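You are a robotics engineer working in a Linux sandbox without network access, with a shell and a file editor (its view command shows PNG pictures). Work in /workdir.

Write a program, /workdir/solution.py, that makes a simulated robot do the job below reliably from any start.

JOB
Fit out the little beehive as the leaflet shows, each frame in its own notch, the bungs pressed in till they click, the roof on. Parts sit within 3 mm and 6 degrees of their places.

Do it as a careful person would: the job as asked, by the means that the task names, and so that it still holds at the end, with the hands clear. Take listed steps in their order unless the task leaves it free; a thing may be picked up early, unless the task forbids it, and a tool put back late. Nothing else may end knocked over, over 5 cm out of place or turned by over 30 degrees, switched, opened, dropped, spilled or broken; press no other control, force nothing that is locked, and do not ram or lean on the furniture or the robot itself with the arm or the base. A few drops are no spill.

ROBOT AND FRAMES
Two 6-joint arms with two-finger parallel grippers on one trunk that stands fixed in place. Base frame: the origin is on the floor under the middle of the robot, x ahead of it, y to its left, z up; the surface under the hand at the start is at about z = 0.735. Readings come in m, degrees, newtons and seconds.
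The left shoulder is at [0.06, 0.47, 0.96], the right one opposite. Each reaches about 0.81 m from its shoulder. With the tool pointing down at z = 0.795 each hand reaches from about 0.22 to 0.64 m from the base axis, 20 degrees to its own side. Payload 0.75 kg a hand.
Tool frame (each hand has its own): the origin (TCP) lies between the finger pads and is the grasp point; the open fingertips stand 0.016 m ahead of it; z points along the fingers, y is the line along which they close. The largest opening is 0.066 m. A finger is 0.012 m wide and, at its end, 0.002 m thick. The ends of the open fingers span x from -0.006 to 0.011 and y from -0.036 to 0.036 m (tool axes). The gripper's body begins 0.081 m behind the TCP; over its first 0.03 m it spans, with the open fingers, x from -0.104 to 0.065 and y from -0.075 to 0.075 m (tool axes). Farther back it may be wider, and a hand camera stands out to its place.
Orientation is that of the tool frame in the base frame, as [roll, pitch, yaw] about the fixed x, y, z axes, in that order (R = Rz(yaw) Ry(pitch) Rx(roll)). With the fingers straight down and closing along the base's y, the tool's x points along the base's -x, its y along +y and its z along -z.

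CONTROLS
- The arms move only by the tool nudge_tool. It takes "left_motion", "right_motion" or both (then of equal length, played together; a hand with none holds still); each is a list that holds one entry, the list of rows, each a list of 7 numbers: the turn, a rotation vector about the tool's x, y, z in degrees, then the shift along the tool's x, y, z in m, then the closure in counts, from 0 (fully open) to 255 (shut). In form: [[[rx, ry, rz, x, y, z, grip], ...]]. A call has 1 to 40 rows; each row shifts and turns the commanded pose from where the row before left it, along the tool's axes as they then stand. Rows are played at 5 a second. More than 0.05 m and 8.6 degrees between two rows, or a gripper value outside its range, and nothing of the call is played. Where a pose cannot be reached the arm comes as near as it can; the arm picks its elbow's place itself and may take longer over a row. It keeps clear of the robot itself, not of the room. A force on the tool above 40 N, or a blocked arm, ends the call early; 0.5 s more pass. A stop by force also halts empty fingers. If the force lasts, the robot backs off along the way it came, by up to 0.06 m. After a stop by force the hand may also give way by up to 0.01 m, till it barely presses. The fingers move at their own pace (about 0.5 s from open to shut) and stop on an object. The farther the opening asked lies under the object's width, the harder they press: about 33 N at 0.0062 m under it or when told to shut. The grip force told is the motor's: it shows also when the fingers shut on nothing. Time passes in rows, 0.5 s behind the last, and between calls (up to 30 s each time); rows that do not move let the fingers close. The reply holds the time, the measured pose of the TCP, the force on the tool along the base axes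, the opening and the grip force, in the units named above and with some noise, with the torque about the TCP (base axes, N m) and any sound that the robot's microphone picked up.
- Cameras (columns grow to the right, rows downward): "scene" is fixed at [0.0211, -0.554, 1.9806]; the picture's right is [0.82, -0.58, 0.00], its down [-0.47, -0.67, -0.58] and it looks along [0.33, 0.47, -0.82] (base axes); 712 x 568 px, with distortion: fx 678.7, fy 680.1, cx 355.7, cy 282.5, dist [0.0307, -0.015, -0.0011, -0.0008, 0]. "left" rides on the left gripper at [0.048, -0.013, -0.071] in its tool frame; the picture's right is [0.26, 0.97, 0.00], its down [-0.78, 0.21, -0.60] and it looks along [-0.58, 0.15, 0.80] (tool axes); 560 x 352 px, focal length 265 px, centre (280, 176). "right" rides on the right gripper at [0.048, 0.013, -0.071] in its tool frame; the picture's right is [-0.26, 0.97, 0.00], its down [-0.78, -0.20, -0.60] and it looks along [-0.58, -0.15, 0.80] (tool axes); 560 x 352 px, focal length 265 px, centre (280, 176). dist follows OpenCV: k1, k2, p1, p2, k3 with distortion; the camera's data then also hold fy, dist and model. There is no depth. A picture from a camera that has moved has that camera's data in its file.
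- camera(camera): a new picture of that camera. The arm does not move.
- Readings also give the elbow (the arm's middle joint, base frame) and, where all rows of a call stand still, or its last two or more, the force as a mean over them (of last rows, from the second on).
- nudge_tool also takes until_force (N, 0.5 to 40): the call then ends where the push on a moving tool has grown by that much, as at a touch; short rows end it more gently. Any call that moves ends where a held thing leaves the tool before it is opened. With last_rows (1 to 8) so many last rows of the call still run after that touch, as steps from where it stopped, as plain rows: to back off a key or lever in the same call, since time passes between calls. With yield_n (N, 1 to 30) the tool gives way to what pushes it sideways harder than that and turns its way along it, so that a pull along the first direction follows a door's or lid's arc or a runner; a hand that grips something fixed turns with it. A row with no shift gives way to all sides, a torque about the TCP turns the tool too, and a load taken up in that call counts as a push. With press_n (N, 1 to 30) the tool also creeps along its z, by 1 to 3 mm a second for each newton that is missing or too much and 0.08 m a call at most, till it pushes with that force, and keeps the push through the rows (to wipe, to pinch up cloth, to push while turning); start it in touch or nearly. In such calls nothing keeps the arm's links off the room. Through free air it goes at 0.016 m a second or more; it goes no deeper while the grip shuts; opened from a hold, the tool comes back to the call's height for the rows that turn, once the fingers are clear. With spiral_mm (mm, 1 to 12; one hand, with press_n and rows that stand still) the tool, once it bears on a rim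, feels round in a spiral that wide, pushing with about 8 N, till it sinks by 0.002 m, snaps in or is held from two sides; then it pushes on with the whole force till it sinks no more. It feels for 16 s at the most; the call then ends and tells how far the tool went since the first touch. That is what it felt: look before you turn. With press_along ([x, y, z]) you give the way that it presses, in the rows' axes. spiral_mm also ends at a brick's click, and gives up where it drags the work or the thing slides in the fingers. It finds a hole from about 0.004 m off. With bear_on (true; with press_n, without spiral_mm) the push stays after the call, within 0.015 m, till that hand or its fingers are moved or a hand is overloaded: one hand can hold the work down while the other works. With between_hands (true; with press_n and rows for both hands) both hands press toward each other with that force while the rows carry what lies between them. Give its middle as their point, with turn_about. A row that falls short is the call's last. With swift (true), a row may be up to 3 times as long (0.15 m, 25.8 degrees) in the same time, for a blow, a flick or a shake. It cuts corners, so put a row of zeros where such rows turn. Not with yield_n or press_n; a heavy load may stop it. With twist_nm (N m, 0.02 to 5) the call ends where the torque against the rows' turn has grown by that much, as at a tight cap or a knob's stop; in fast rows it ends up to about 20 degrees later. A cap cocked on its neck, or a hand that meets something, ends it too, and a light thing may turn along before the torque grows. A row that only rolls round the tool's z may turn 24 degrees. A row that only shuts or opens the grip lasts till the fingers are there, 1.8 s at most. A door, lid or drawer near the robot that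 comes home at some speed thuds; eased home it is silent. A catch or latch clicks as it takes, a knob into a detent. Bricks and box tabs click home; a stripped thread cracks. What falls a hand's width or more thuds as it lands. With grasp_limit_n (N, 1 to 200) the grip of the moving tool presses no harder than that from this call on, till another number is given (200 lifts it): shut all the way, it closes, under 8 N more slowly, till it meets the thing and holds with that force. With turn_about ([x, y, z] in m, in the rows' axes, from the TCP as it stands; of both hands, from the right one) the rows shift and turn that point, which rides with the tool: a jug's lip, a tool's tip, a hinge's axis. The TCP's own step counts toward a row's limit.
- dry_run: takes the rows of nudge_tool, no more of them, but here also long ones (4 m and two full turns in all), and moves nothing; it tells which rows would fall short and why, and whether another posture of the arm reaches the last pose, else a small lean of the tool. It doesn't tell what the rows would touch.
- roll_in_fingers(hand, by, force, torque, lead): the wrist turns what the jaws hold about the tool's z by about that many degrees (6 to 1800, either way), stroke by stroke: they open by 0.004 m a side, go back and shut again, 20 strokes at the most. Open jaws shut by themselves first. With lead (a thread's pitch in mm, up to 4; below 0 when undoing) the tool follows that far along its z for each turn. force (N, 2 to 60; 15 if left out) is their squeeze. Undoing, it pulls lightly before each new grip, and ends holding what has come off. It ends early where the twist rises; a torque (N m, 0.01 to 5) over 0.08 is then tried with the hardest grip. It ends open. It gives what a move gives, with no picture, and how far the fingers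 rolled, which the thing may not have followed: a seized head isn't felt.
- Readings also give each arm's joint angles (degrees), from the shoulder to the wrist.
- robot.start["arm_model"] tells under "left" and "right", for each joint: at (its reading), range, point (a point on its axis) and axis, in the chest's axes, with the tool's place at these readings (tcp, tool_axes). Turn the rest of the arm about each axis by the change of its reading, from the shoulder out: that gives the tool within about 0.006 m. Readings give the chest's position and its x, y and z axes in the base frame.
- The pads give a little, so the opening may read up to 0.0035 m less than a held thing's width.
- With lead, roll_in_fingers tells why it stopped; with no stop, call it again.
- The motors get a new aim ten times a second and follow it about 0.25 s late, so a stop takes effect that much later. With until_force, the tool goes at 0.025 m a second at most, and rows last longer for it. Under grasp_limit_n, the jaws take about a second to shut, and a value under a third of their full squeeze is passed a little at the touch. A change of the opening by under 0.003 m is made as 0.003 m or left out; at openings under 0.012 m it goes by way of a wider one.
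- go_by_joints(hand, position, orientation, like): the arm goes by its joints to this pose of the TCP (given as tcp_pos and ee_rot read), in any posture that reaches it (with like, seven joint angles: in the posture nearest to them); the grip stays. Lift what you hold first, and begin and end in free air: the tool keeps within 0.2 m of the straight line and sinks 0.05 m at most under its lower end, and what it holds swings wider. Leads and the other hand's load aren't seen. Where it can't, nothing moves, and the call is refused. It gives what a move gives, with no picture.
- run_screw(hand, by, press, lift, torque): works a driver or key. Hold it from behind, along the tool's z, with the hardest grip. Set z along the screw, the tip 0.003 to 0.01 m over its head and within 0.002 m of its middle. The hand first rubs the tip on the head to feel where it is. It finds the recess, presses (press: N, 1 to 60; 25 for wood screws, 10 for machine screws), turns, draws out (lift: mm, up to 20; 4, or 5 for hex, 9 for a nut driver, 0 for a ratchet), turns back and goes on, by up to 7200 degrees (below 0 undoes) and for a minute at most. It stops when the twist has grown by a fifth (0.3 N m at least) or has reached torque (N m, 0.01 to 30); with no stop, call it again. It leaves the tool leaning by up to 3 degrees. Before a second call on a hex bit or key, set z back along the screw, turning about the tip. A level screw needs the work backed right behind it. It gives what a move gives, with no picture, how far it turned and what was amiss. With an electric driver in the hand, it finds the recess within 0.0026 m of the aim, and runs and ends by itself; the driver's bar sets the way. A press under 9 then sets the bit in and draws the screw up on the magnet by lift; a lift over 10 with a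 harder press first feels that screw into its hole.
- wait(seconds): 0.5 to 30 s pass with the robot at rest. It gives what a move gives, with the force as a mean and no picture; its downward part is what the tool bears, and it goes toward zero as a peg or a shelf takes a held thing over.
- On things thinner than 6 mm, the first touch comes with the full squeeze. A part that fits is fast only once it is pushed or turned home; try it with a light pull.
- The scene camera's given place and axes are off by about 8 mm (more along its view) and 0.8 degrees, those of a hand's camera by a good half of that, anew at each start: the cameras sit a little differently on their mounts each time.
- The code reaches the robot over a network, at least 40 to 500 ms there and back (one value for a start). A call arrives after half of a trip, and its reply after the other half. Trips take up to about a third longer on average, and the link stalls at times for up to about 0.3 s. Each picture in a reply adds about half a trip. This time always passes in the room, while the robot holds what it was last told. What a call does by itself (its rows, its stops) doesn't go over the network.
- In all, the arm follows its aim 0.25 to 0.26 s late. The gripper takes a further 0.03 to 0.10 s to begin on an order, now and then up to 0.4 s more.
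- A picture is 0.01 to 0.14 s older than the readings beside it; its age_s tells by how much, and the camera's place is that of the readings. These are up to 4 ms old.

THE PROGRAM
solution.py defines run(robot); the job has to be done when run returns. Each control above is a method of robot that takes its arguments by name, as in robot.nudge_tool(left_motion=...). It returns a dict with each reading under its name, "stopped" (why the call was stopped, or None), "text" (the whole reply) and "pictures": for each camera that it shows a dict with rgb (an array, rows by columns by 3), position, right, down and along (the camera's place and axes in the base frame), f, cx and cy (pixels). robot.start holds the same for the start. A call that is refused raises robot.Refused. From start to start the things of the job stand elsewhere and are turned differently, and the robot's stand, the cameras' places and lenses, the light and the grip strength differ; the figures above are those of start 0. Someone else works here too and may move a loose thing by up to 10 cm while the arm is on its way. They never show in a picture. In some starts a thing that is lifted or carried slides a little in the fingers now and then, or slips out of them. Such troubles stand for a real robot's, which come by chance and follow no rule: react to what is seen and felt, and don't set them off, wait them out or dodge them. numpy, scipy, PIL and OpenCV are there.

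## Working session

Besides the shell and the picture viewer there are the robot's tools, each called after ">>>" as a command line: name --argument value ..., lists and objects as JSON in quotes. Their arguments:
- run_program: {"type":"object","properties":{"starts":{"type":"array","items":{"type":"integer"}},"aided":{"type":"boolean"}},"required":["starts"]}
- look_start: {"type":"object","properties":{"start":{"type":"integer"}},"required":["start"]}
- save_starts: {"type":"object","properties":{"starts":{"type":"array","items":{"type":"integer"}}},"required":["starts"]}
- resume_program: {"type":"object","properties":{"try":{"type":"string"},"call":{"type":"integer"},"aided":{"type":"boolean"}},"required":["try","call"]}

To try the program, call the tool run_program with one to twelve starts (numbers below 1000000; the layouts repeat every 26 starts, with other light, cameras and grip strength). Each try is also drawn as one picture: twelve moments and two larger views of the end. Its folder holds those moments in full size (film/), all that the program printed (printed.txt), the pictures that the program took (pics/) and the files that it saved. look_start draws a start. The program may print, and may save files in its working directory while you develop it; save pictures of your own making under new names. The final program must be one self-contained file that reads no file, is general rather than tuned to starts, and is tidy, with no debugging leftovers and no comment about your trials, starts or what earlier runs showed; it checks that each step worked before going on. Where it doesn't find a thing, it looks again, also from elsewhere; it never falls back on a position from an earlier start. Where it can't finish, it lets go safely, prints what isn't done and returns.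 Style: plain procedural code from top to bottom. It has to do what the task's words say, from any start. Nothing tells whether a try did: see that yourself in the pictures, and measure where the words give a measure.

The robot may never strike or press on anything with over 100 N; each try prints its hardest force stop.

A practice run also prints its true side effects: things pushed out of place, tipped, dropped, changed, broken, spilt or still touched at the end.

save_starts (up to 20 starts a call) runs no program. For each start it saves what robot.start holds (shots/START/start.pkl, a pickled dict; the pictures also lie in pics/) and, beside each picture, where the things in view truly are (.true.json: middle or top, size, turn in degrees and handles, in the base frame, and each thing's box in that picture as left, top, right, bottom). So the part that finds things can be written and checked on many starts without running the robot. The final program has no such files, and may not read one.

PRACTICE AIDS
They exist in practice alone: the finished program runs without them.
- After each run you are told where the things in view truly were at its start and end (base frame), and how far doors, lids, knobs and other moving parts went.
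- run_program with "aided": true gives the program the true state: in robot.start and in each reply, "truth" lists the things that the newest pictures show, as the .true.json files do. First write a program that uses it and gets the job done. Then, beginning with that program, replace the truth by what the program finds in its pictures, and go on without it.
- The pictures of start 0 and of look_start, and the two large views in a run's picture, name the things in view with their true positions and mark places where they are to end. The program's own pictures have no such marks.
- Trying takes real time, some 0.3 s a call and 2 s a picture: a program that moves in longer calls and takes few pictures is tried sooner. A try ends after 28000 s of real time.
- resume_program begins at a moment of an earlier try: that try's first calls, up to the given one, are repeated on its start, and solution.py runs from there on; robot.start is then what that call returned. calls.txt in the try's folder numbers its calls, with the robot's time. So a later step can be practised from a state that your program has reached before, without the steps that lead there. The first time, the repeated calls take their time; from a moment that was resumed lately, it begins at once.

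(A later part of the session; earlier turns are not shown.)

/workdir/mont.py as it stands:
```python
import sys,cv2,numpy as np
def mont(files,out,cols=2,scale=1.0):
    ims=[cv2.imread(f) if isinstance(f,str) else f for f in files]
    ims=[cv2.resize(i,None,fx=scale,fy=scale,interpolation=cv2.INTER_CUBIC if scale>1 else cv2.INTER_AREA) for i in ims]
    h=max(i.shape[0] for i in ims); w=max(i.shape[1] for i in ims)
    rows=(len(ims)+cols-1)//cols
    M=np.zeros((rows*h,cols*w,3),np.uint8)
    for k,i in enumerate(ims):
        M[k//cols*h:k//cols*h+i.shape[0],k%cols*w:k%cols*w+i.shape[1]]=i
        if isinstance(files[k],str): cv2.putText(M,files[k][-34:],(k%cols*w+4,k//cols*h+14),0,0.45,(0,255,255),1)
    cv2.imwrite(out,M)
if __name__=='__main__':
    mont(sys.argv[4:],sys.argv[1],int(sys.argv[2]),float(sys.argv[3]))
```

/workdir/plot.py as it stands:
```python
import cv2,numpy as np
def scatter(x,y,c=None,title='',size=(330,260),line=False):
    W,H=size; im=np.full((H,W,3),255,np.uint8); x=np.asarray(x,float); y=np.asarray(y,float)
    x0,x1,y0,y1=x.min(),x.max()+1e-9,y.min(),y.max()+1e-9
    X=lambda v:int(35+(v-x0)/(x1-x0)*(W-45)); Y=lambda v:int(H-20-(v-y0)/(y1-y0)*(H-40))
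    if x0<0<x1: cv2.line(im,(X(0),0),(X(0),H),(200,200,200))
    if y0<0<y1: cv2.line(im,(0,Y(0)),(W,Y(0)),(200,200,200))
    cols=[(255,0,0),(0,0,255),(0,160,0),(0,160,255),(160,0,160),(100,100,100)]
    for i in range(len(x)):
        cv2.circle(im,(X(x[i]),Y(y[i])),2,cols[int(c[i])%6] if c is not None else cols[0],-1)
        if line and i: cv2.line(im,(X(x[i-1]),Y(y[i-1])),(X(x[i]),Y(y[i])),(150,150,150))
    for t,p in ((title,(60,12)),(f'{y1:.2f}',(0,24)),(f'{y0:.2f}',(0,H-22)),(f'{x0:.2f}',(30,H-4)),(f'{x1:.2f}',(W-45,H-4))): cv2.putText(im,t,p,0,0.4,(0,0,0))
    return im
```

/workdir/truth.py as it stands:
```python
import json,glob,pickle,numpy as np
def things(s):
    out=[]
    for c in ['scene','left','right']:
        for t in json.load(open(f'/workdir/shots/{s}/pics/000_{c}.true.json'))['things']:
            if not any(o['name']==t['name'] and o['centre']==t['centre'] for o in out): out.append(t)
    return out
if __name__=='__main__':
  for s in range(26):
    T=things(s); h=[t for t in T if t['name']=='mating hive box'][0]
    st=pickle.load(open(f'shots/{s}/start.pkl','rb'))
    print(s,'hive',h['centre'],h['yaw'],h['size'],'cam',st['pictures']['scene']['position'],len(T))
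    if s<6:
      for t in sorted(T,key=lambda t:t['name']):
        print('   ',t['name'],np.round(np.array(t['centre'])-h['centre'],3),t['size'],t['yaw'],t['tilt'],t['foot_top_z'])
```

>>> run_program --starts '[16]'

```text
start 16: the program ran to its end; ended at 661 s after 334 calls; force stops 0; side effects: none; picture: runs/011_start16/film.png
truly, at the start (base frame, m): mating hive box middle [0.526, 0.015, 0.802], turned -90.0 degrees; honey frame middle [0.633, 0.358, 0.785], turned -90.0 degrees; foundation frame middle [0.633, 0.202, 0.785], turned -90.0 degrees; brood frame middle [0.633, 0.41, 0.785], turned -90.0 degrees; foundation frame middle [0.633, 0.254, 0.785], turned -90.0 degrees; honey frame middle [0.633, 0.306, 0.785], turned -90.0 degrees; queen excluder middle [0.455, -0.17, 0.787], turned -90.0 degrees; frame feeder middle [0.455, -0.235, 0.786], turned -90.0 degrees; landing board middle [0.42, -0.36, 0.754], turned -90.0 degrees; entrance block middle [0.49, -0.37, 0.766], turned -90.0 degrees; crown board middle [0.419, 0.294, 0.757], turned -38.0 degrees; hive roof middle [0.623, -0.282, 0.773], turned -90.0 degrees; feed hole bung middle [0.485, -0.3, 0.755], turned -90.0 degrees; feed hole bung middle [0.36, -0.407, 0.746], turned 166.0 degrees; hive parts board middle [0.545, 0.015, 0.745], turned -90.0 degrees
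truly, at the end (base frame, m): mating hive box middle [0.526, 0.015, 0.802], turned -90.0 degrees; honey frame middle [0.633, 0.358, 0.785], turned -90.0 degrees; foundation frame middle [0.633, 0.202, 0.785], turned -90.0 degrees; brood frame middle [0.633, 0.41, 0.785], turned -90.0 degrees; foundation frame middle [0.633, 0.254, 0.785], turned -90.0 degrees; honey frame middle [0.633, 0.306, 0.785], turned -90.0 degrees; queen excluder middle [0.455, -0.17, 0.787], turned -90.0 degrees; frame feeder middle [0.455, -0.235, 0.786], turned -90.0 degrees; landing board middle [0.42, -0.36, 0.754], turned -90.0 degrees; entrance block middle [0.49, -0.37, 0.766], turned -90.0 degrees; crown board middle [0.419, 0.294, 0.757], turned -38.0 degrees; hive roof middle [0.623, -0.282, 0.773], turned -90.0 degrees; feed hole bung middle [0.36, -0.407, 0.746], turned 166.0 degrees
none bung 180 30 0.11
none front 250 40 0.12
none front 110 40 0.12
solution.py:145: UserWarning: Gimbal lock detected. Setting third angle to zero since it is not possible to uniquely determine all angles.
  go(robot,'right',[0.42,-0.33,1.32],Rz(40)@Ry(-90)@Rz(a-45)@DOWN,False); r=robot.wait(seconds=0.5); r.update(robot.camera(camera='scene')); r['tag']='self'; r['h']='scene'; LOG.append(r)
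```

```bash
cd /workdir; cat > show.py <<'E'
import pickle,sys,cv2,numpy as np
from mont import mont
L=pickle.load(open(sys.argv[1],'rb')); keys=sys.argv[4:]
ims=[]
for i,r in enumerate(L):
    if any(r['tag'].startswith(k) for k in keys):
        im=r['pictures'][r['h']]['rgb'][...,::-1].copy()
        if r['h']!='scene': im=im[::-1,::-1].copy()
        cv2.putText(im,f"{i} {r['tag']}",(3,14),0,0.5,(0,255,255),1); ims.append(im)
mont(ims,'v/a.png',int(sys.argv[2]),float(sys.argv[3]))
E
python3 show.py runs/011_start16/log.pkl 3 1.2 block landing bung
```

```text
(no output)
```

View /workdir/v/a.png

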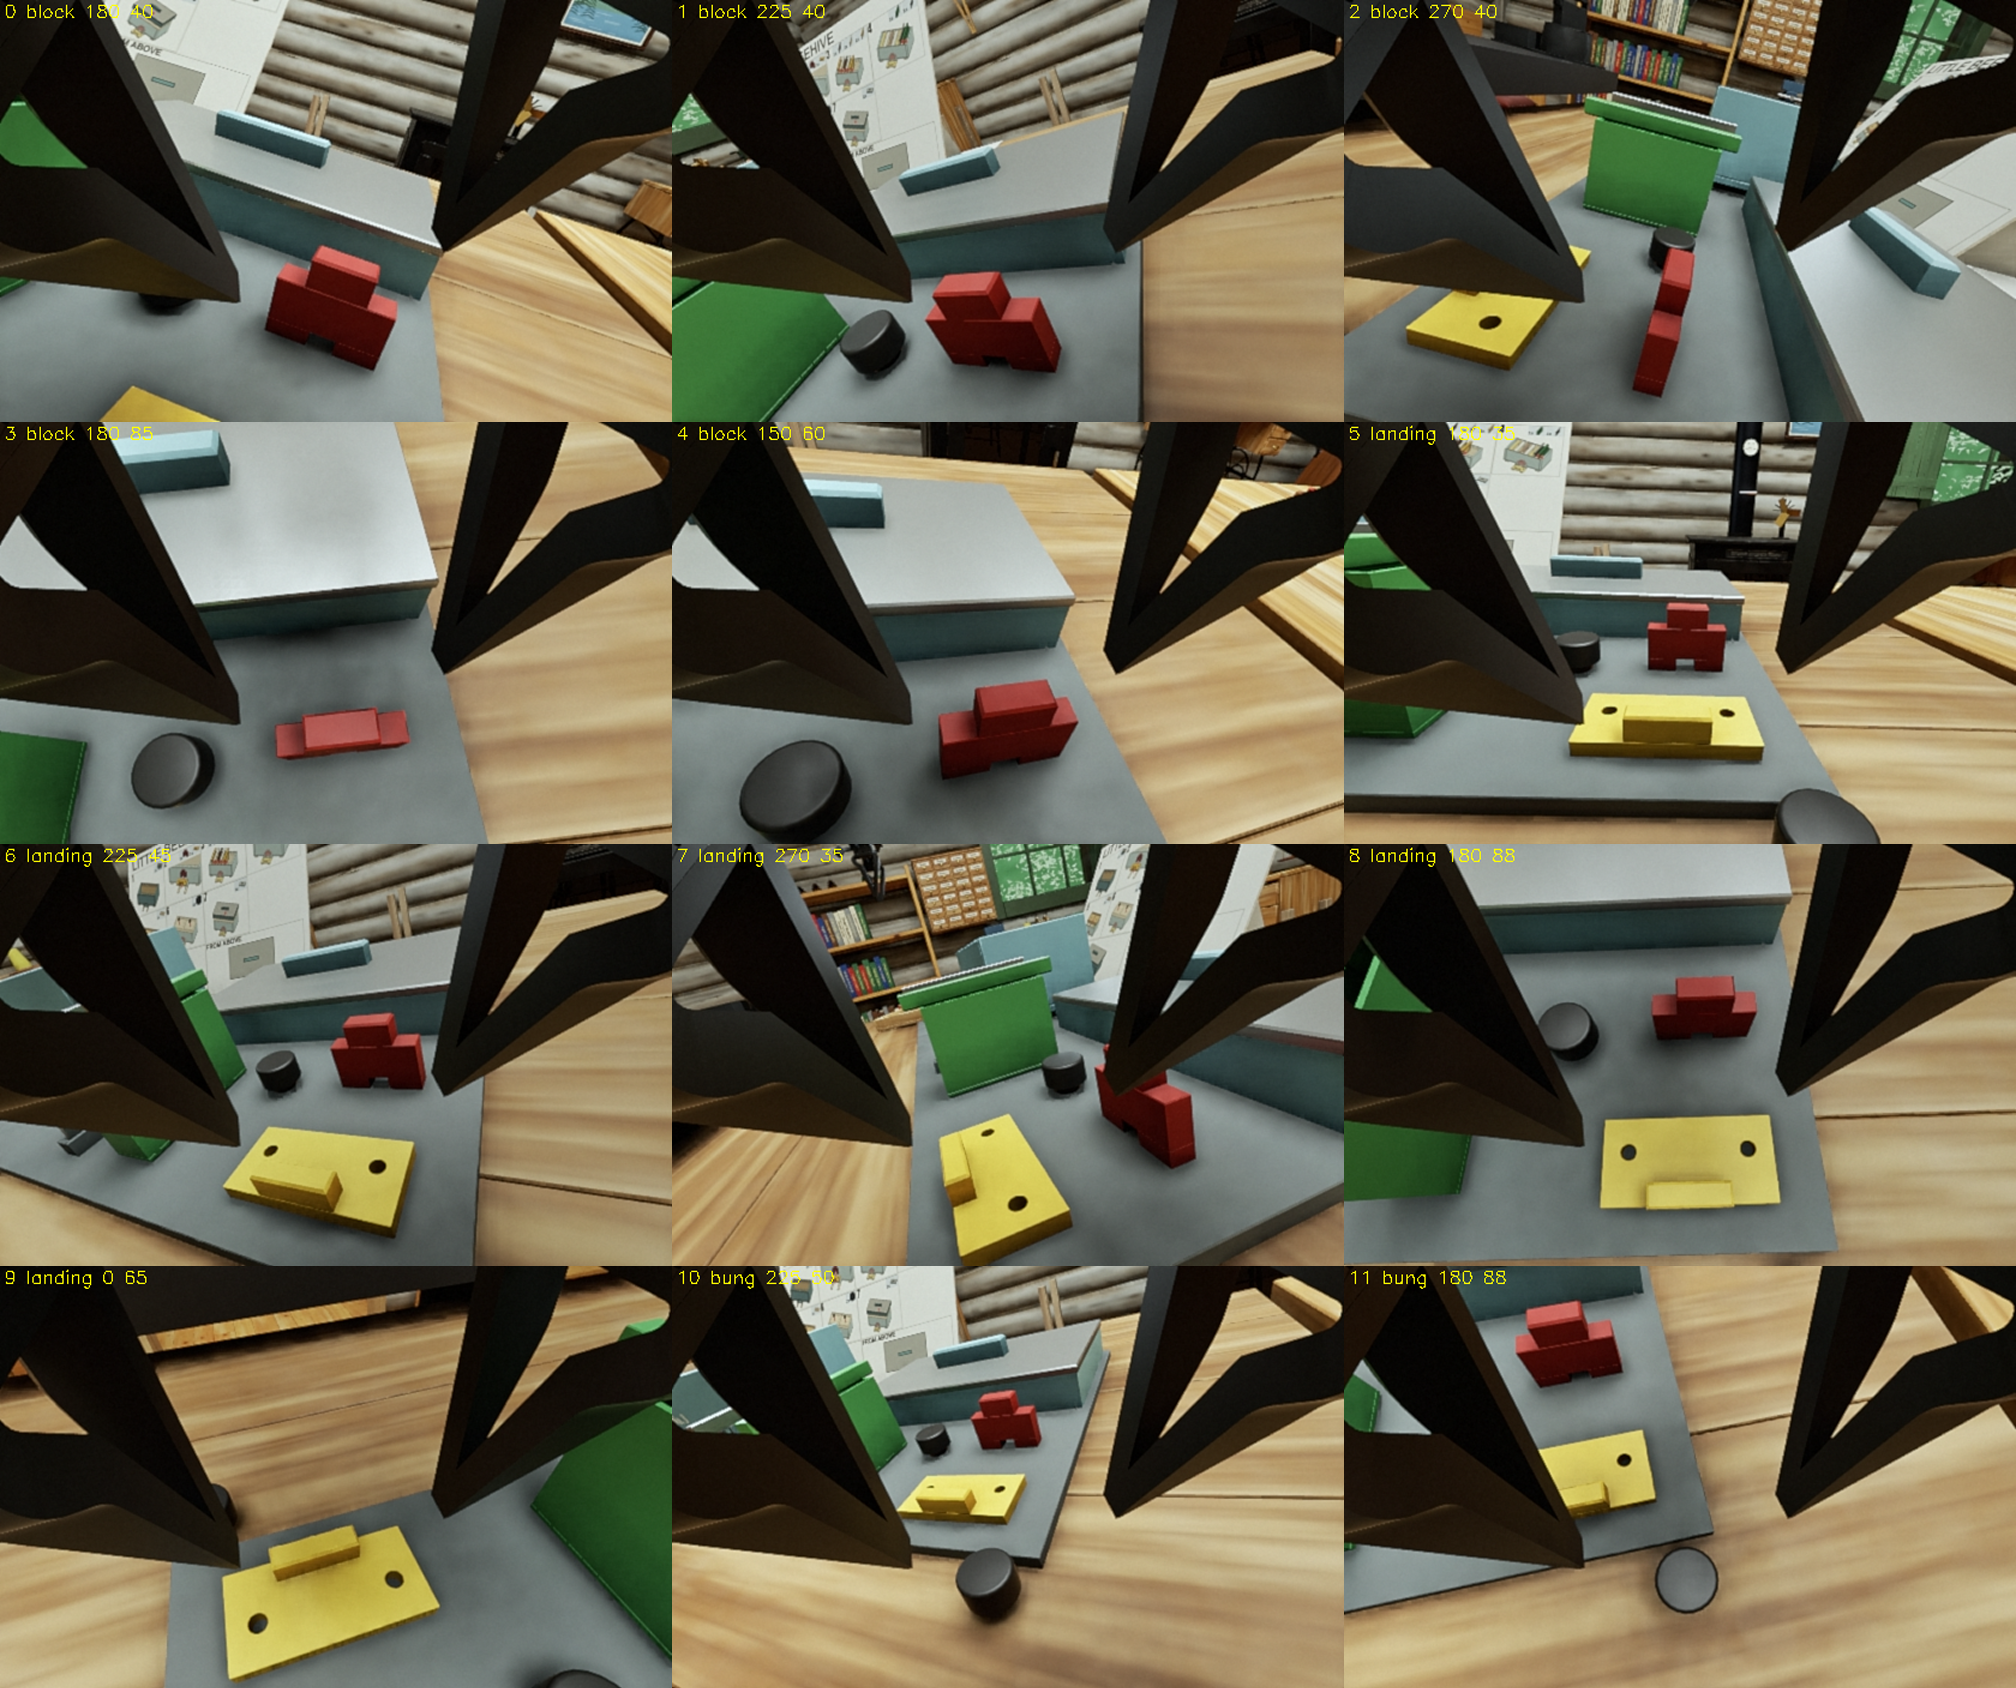

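```bash
cd /workdir; python3 show.py runs/011_start16/log.pkl 4 0.9 feeder excl brood found; cp v/a.png v/b.png; python3 show.py runs/011_start16/log.pkl 3 1.15 front top;  python3 -c "
import cv2; a=cv2.imread('v/a.png'); cv2.imwrite('v/a.png',a[:5*405])"
```

```text
(no output)
```

View /workdir/v/b.png

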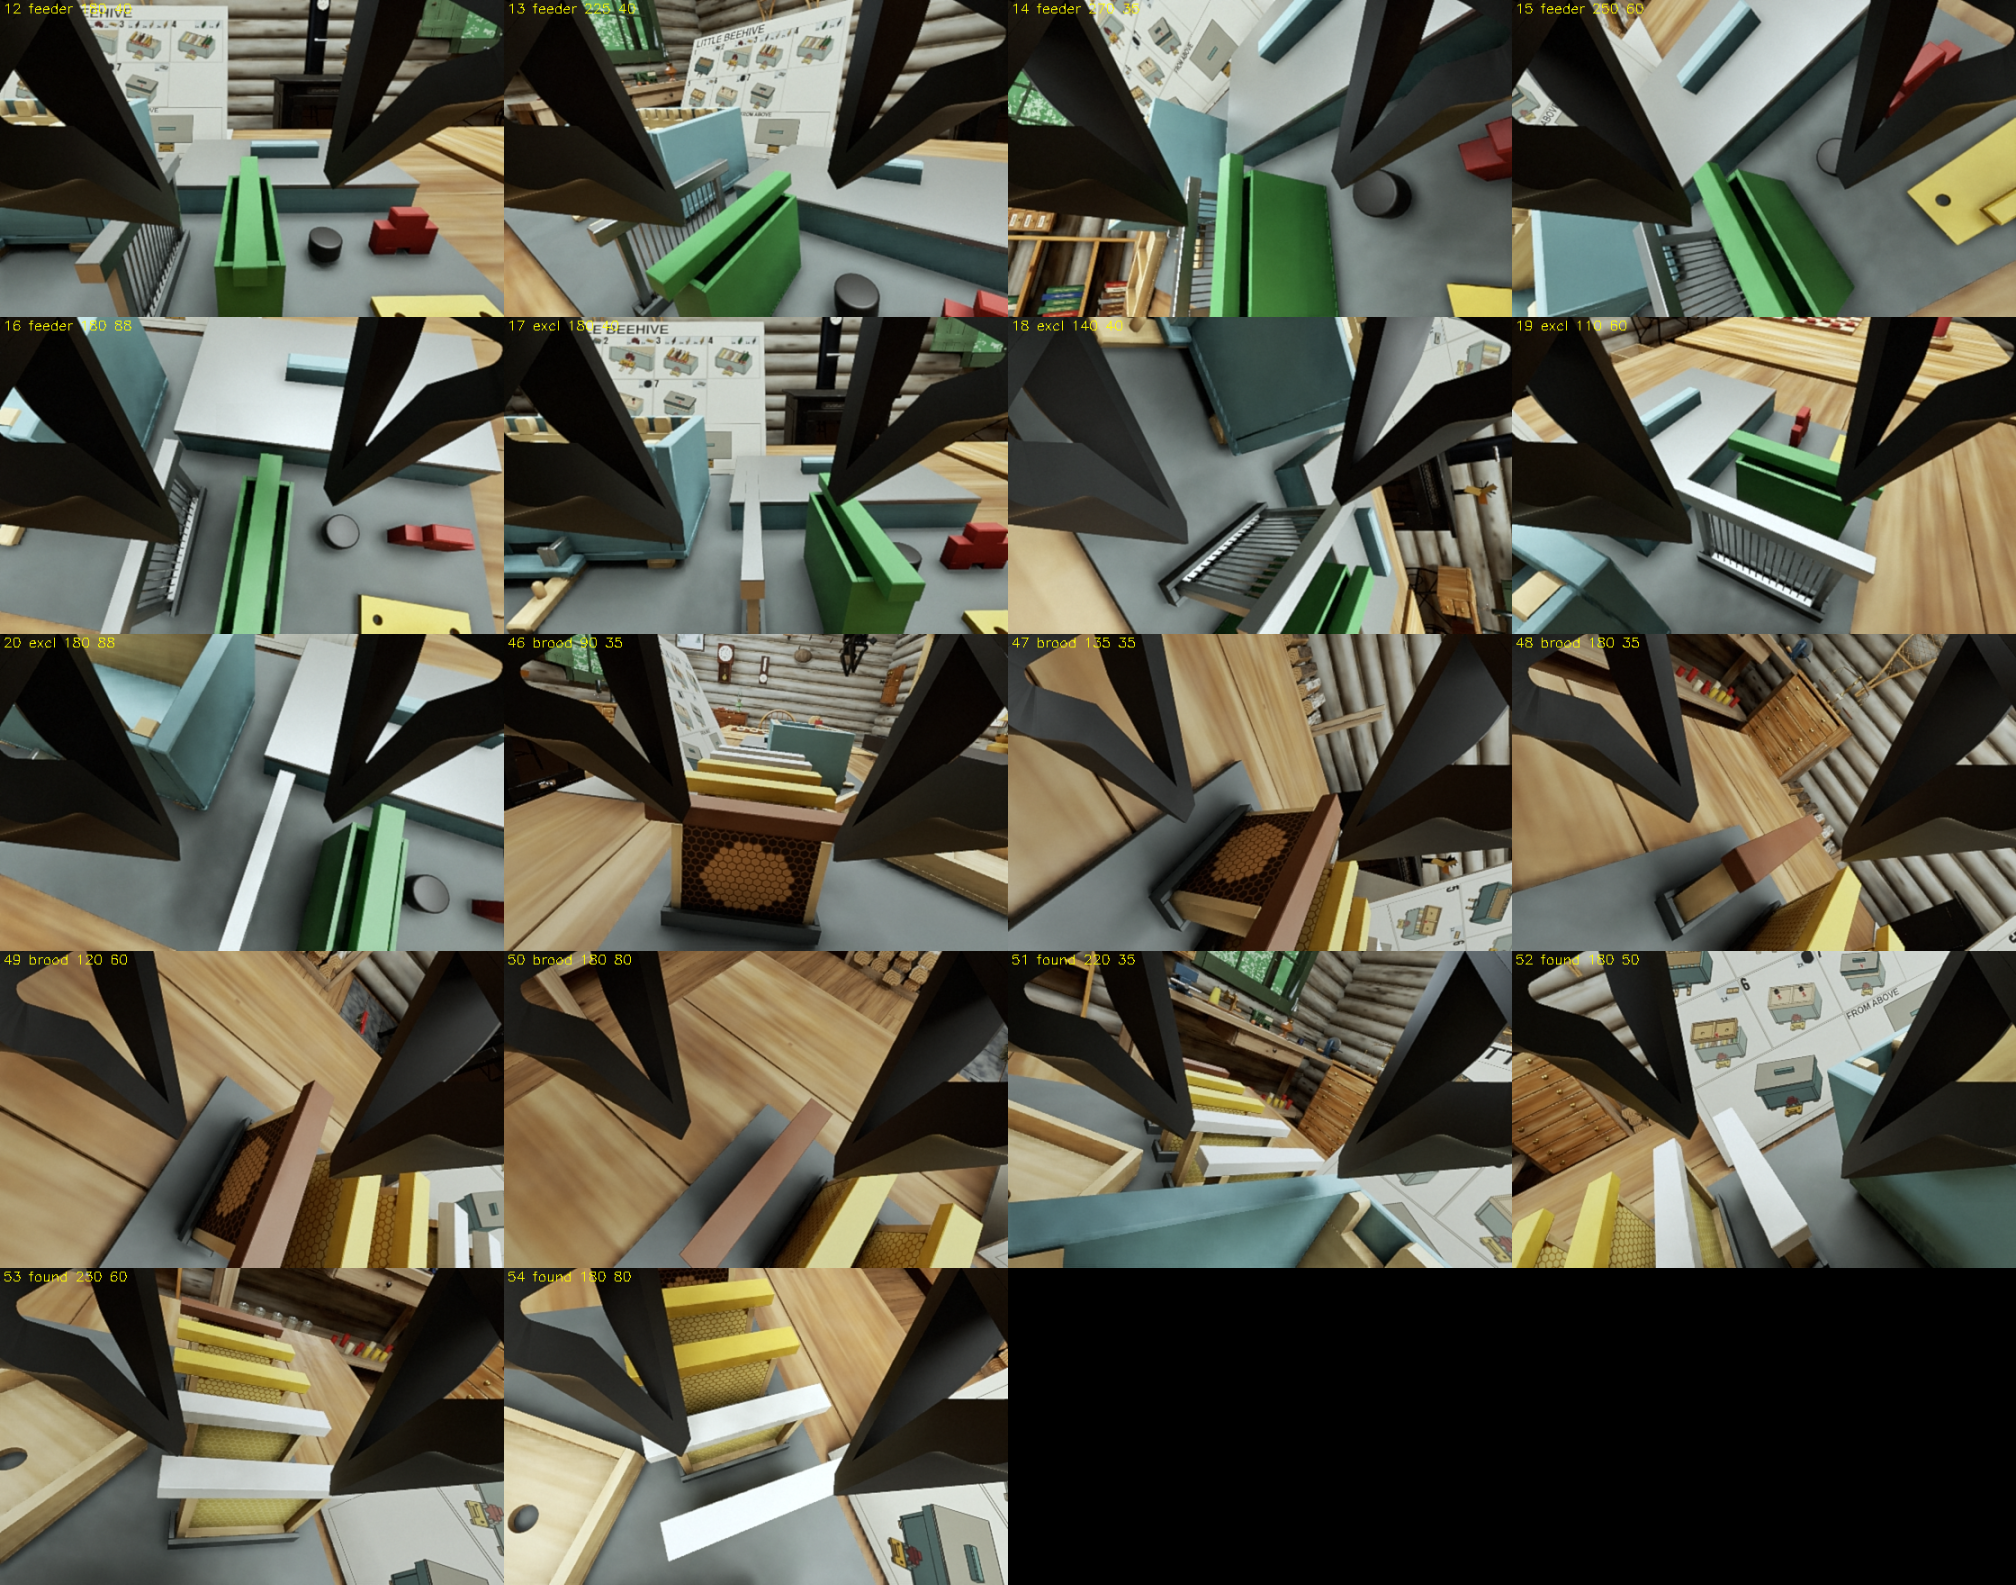

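View /workdir/v/a.png

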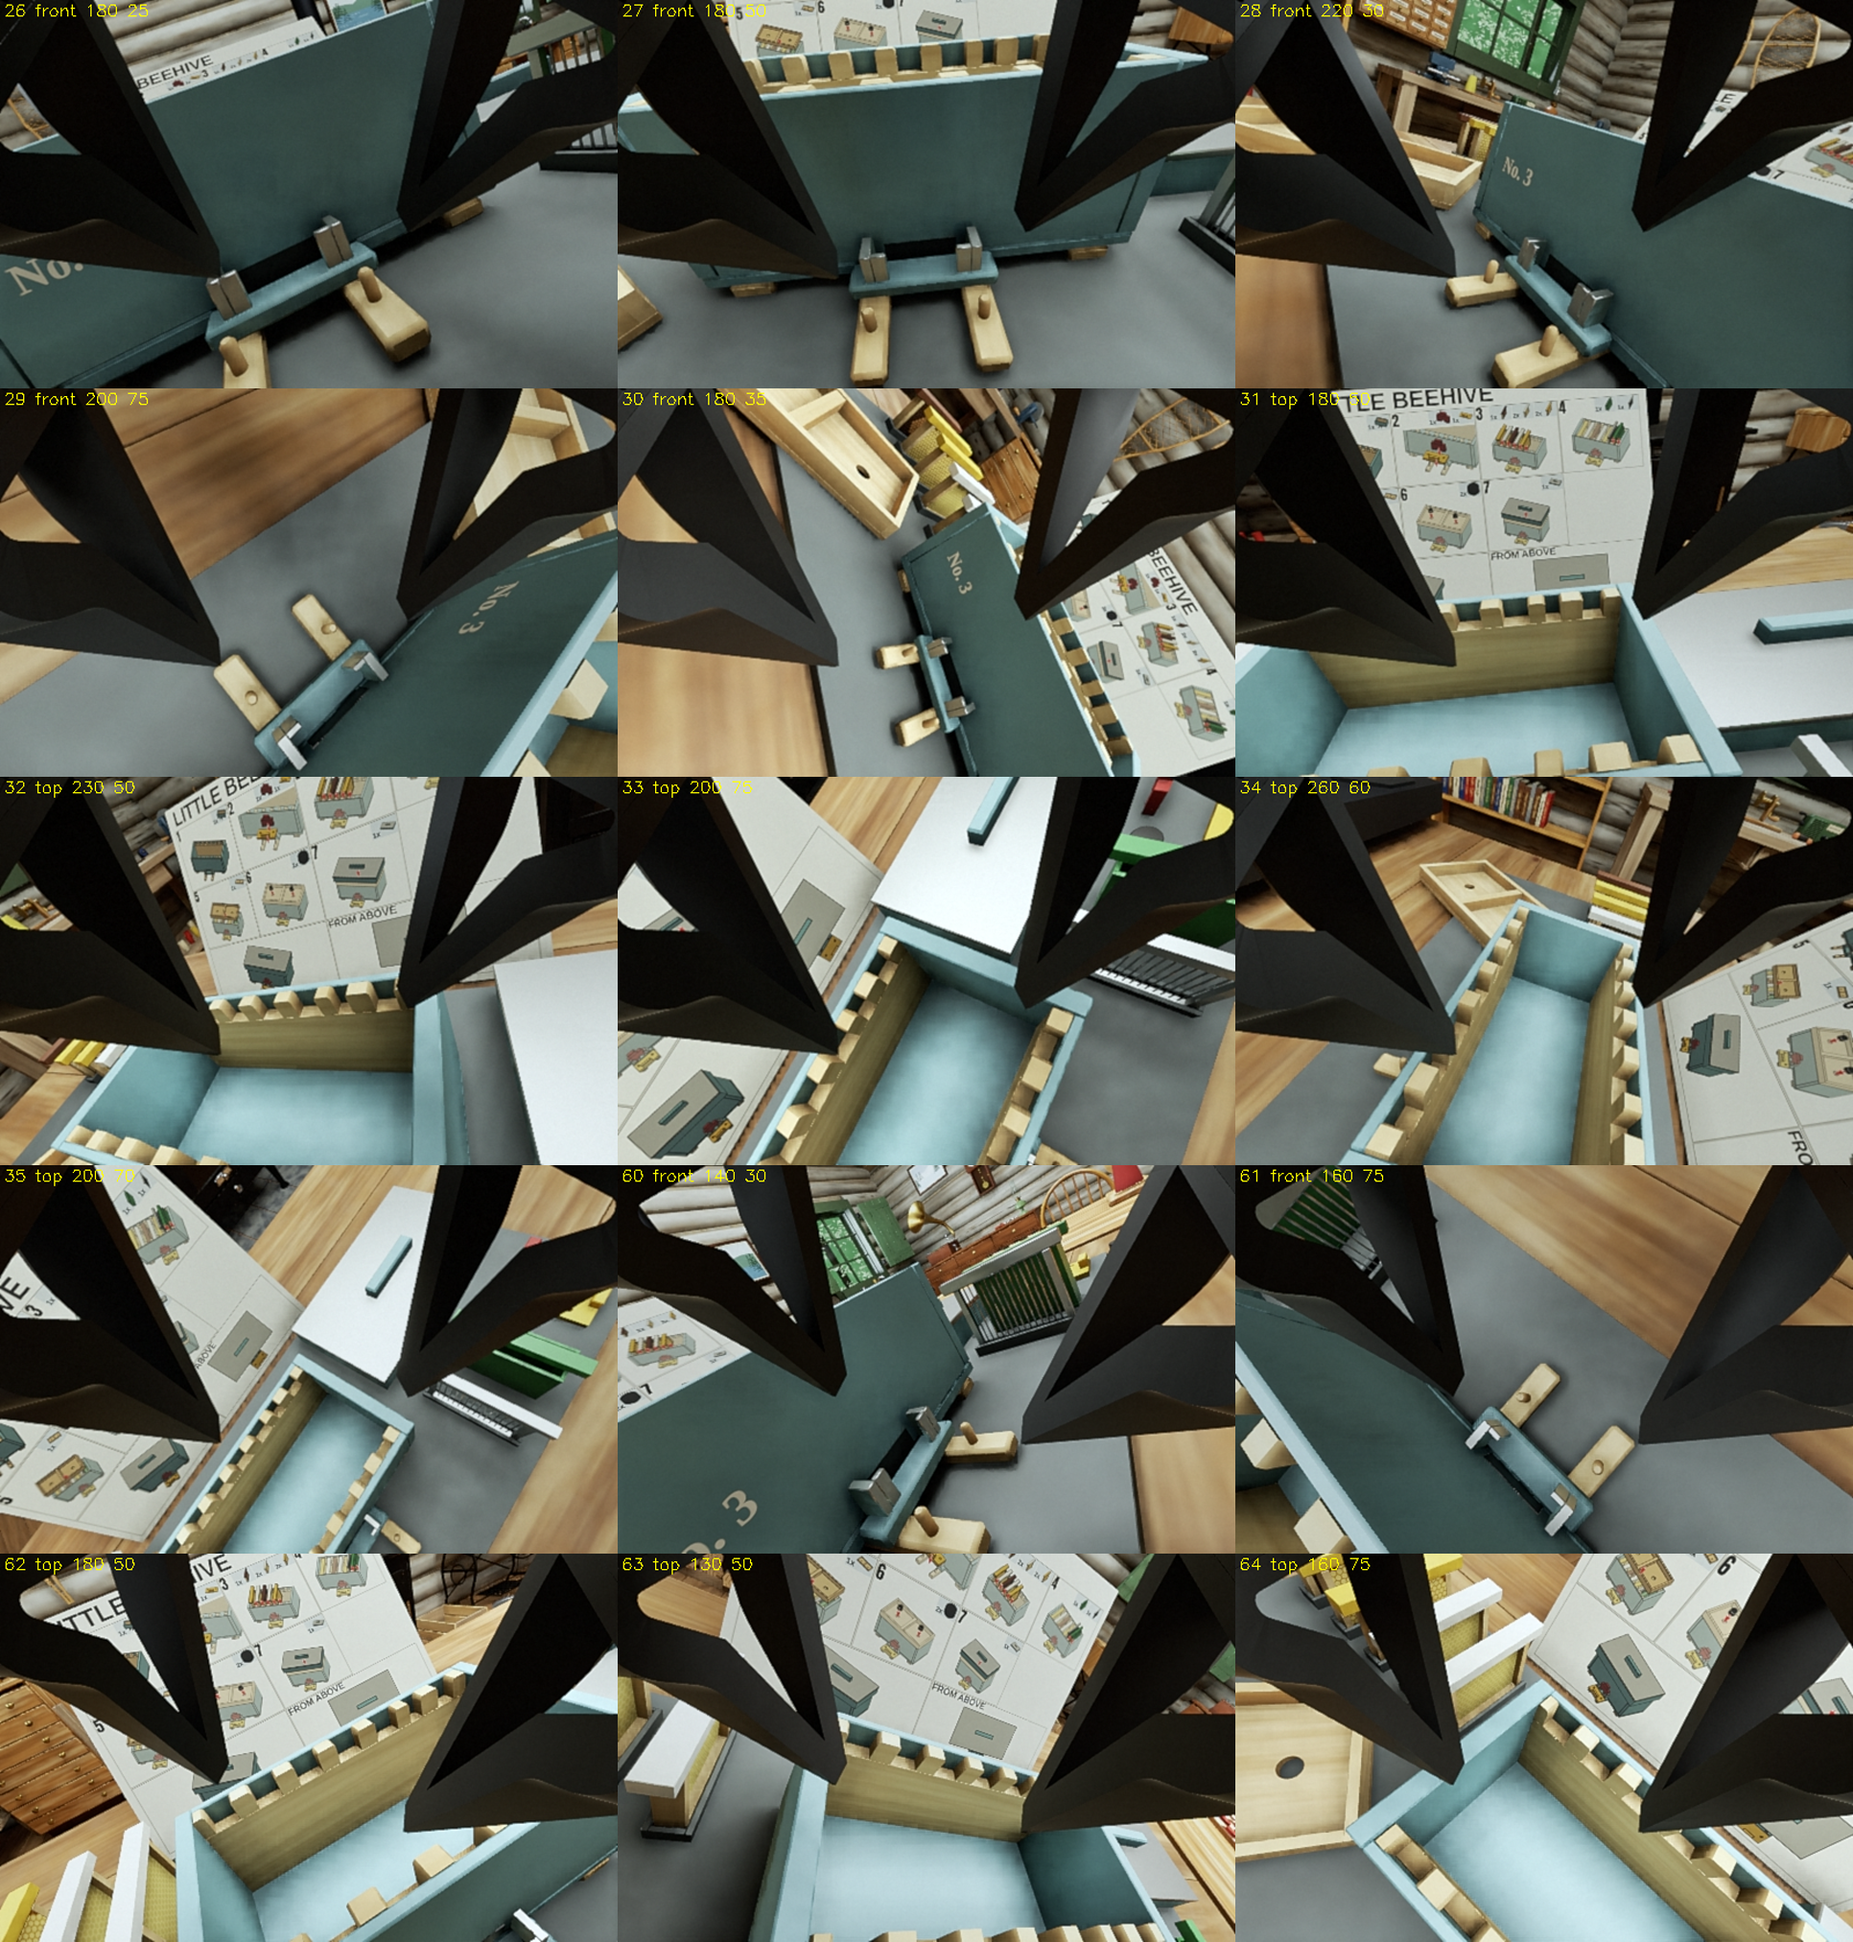

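```bash
cd /workdir; python3 - <<'E'
import pickle,cv2
from mont import mont
L=pickle.load(open('runs/011_start16/log.pkl','rb'))
ims=[]
for i in [21,23,25,55,56,59,36,40,42,44,45]:
    r=L[i]; im=r['pictures'][r['h']]['rgb'][::-1,::-1,::-1].copy(); cv2.putText(im,f"{i} {r['tag']} {r[r['h']+'_grip_width']}",(3,14),0,0.5,(0,255,255),1); ims.append(im)
mont(ims,'v/a.png',4,0.8)
mont([r['pictures']['scene']['rgb'][...,::-1] for r in L if r['tag']=='self'],'v/b.png',2,0.9)
print([(r['tag'],r[r['h']+'_grip_width']) for r in L if 'grip' in r['tag']])
E
```

```text
[('grip 0', 0.0659), ('grip 0', 0.0659), ('grip 64', 0.049), ('grip 64', 0.049), ('grip 128', 0.0331), ('grip 128', 0.0331), ('grip 192', 0.016), ('grip 192', 0.016), ('grip 255', 0.0), ('grip 255', 0.0)]
```

View /workdir/v/a.png

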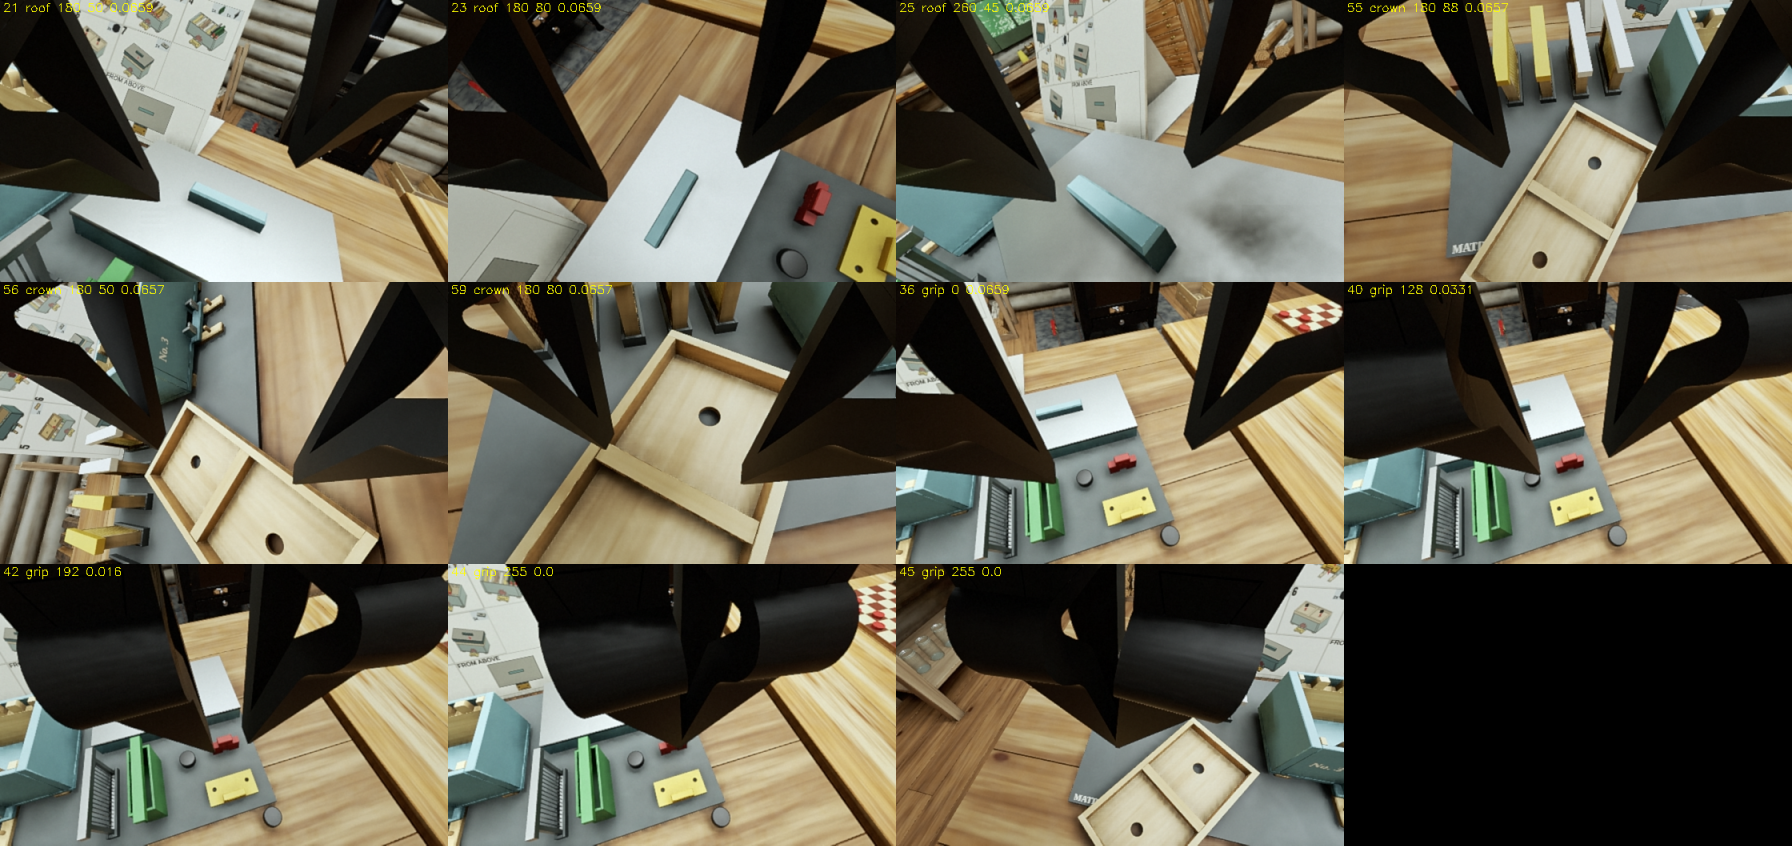

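View /workdir/v/b.png

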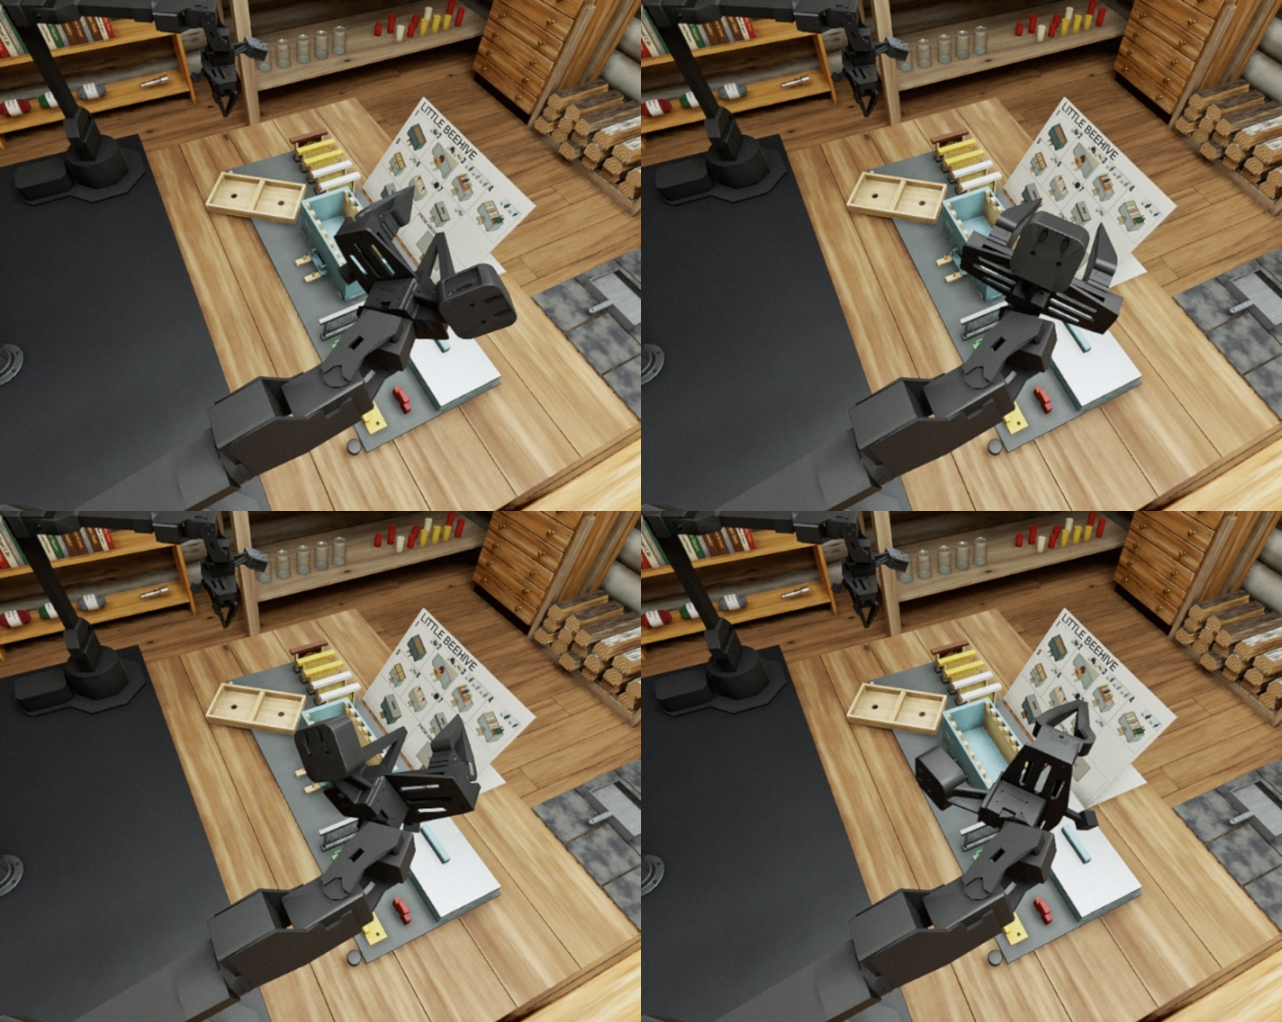

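```bash
cd /workdir
python3 - <<'E'
import pickle,cv2,numpy as np
from mont import mont
L=pickle.load(open('runs/011_start16/log.pkl','rb'))
ims=[]
for i in [36,38,40,44]:
    r=L[i]; im=r['pictures'][r['h']]['rgb'][...,::-1]/255.; im=(im**0.45*255).astype(np.uint8)
    im=cv2.resize(im,None,fx=1.8,fy=1.8,interpolation=cv2.INTER_CUBIC)
    for u in range(0,560,50): cv2.line(im,(int(u*1.8),0),(int(u*1.8),8),(0,0,255)); cv2.putText(im,str(u),(int(u*1.8),20),0,0.4,(0,0,255))
    for u in range(0,352,50): cv2.line(im,(0,int(u*1.8)),(8,int(u*1.8)),(0,0,255)); cv2.putText(im,str(u),(10,int(u*1.8)),0,0.4,(0,0,255))
    ims.append(im)
mont(ims,'v/a.png',2,1)
E
```

```text
(no output)
```

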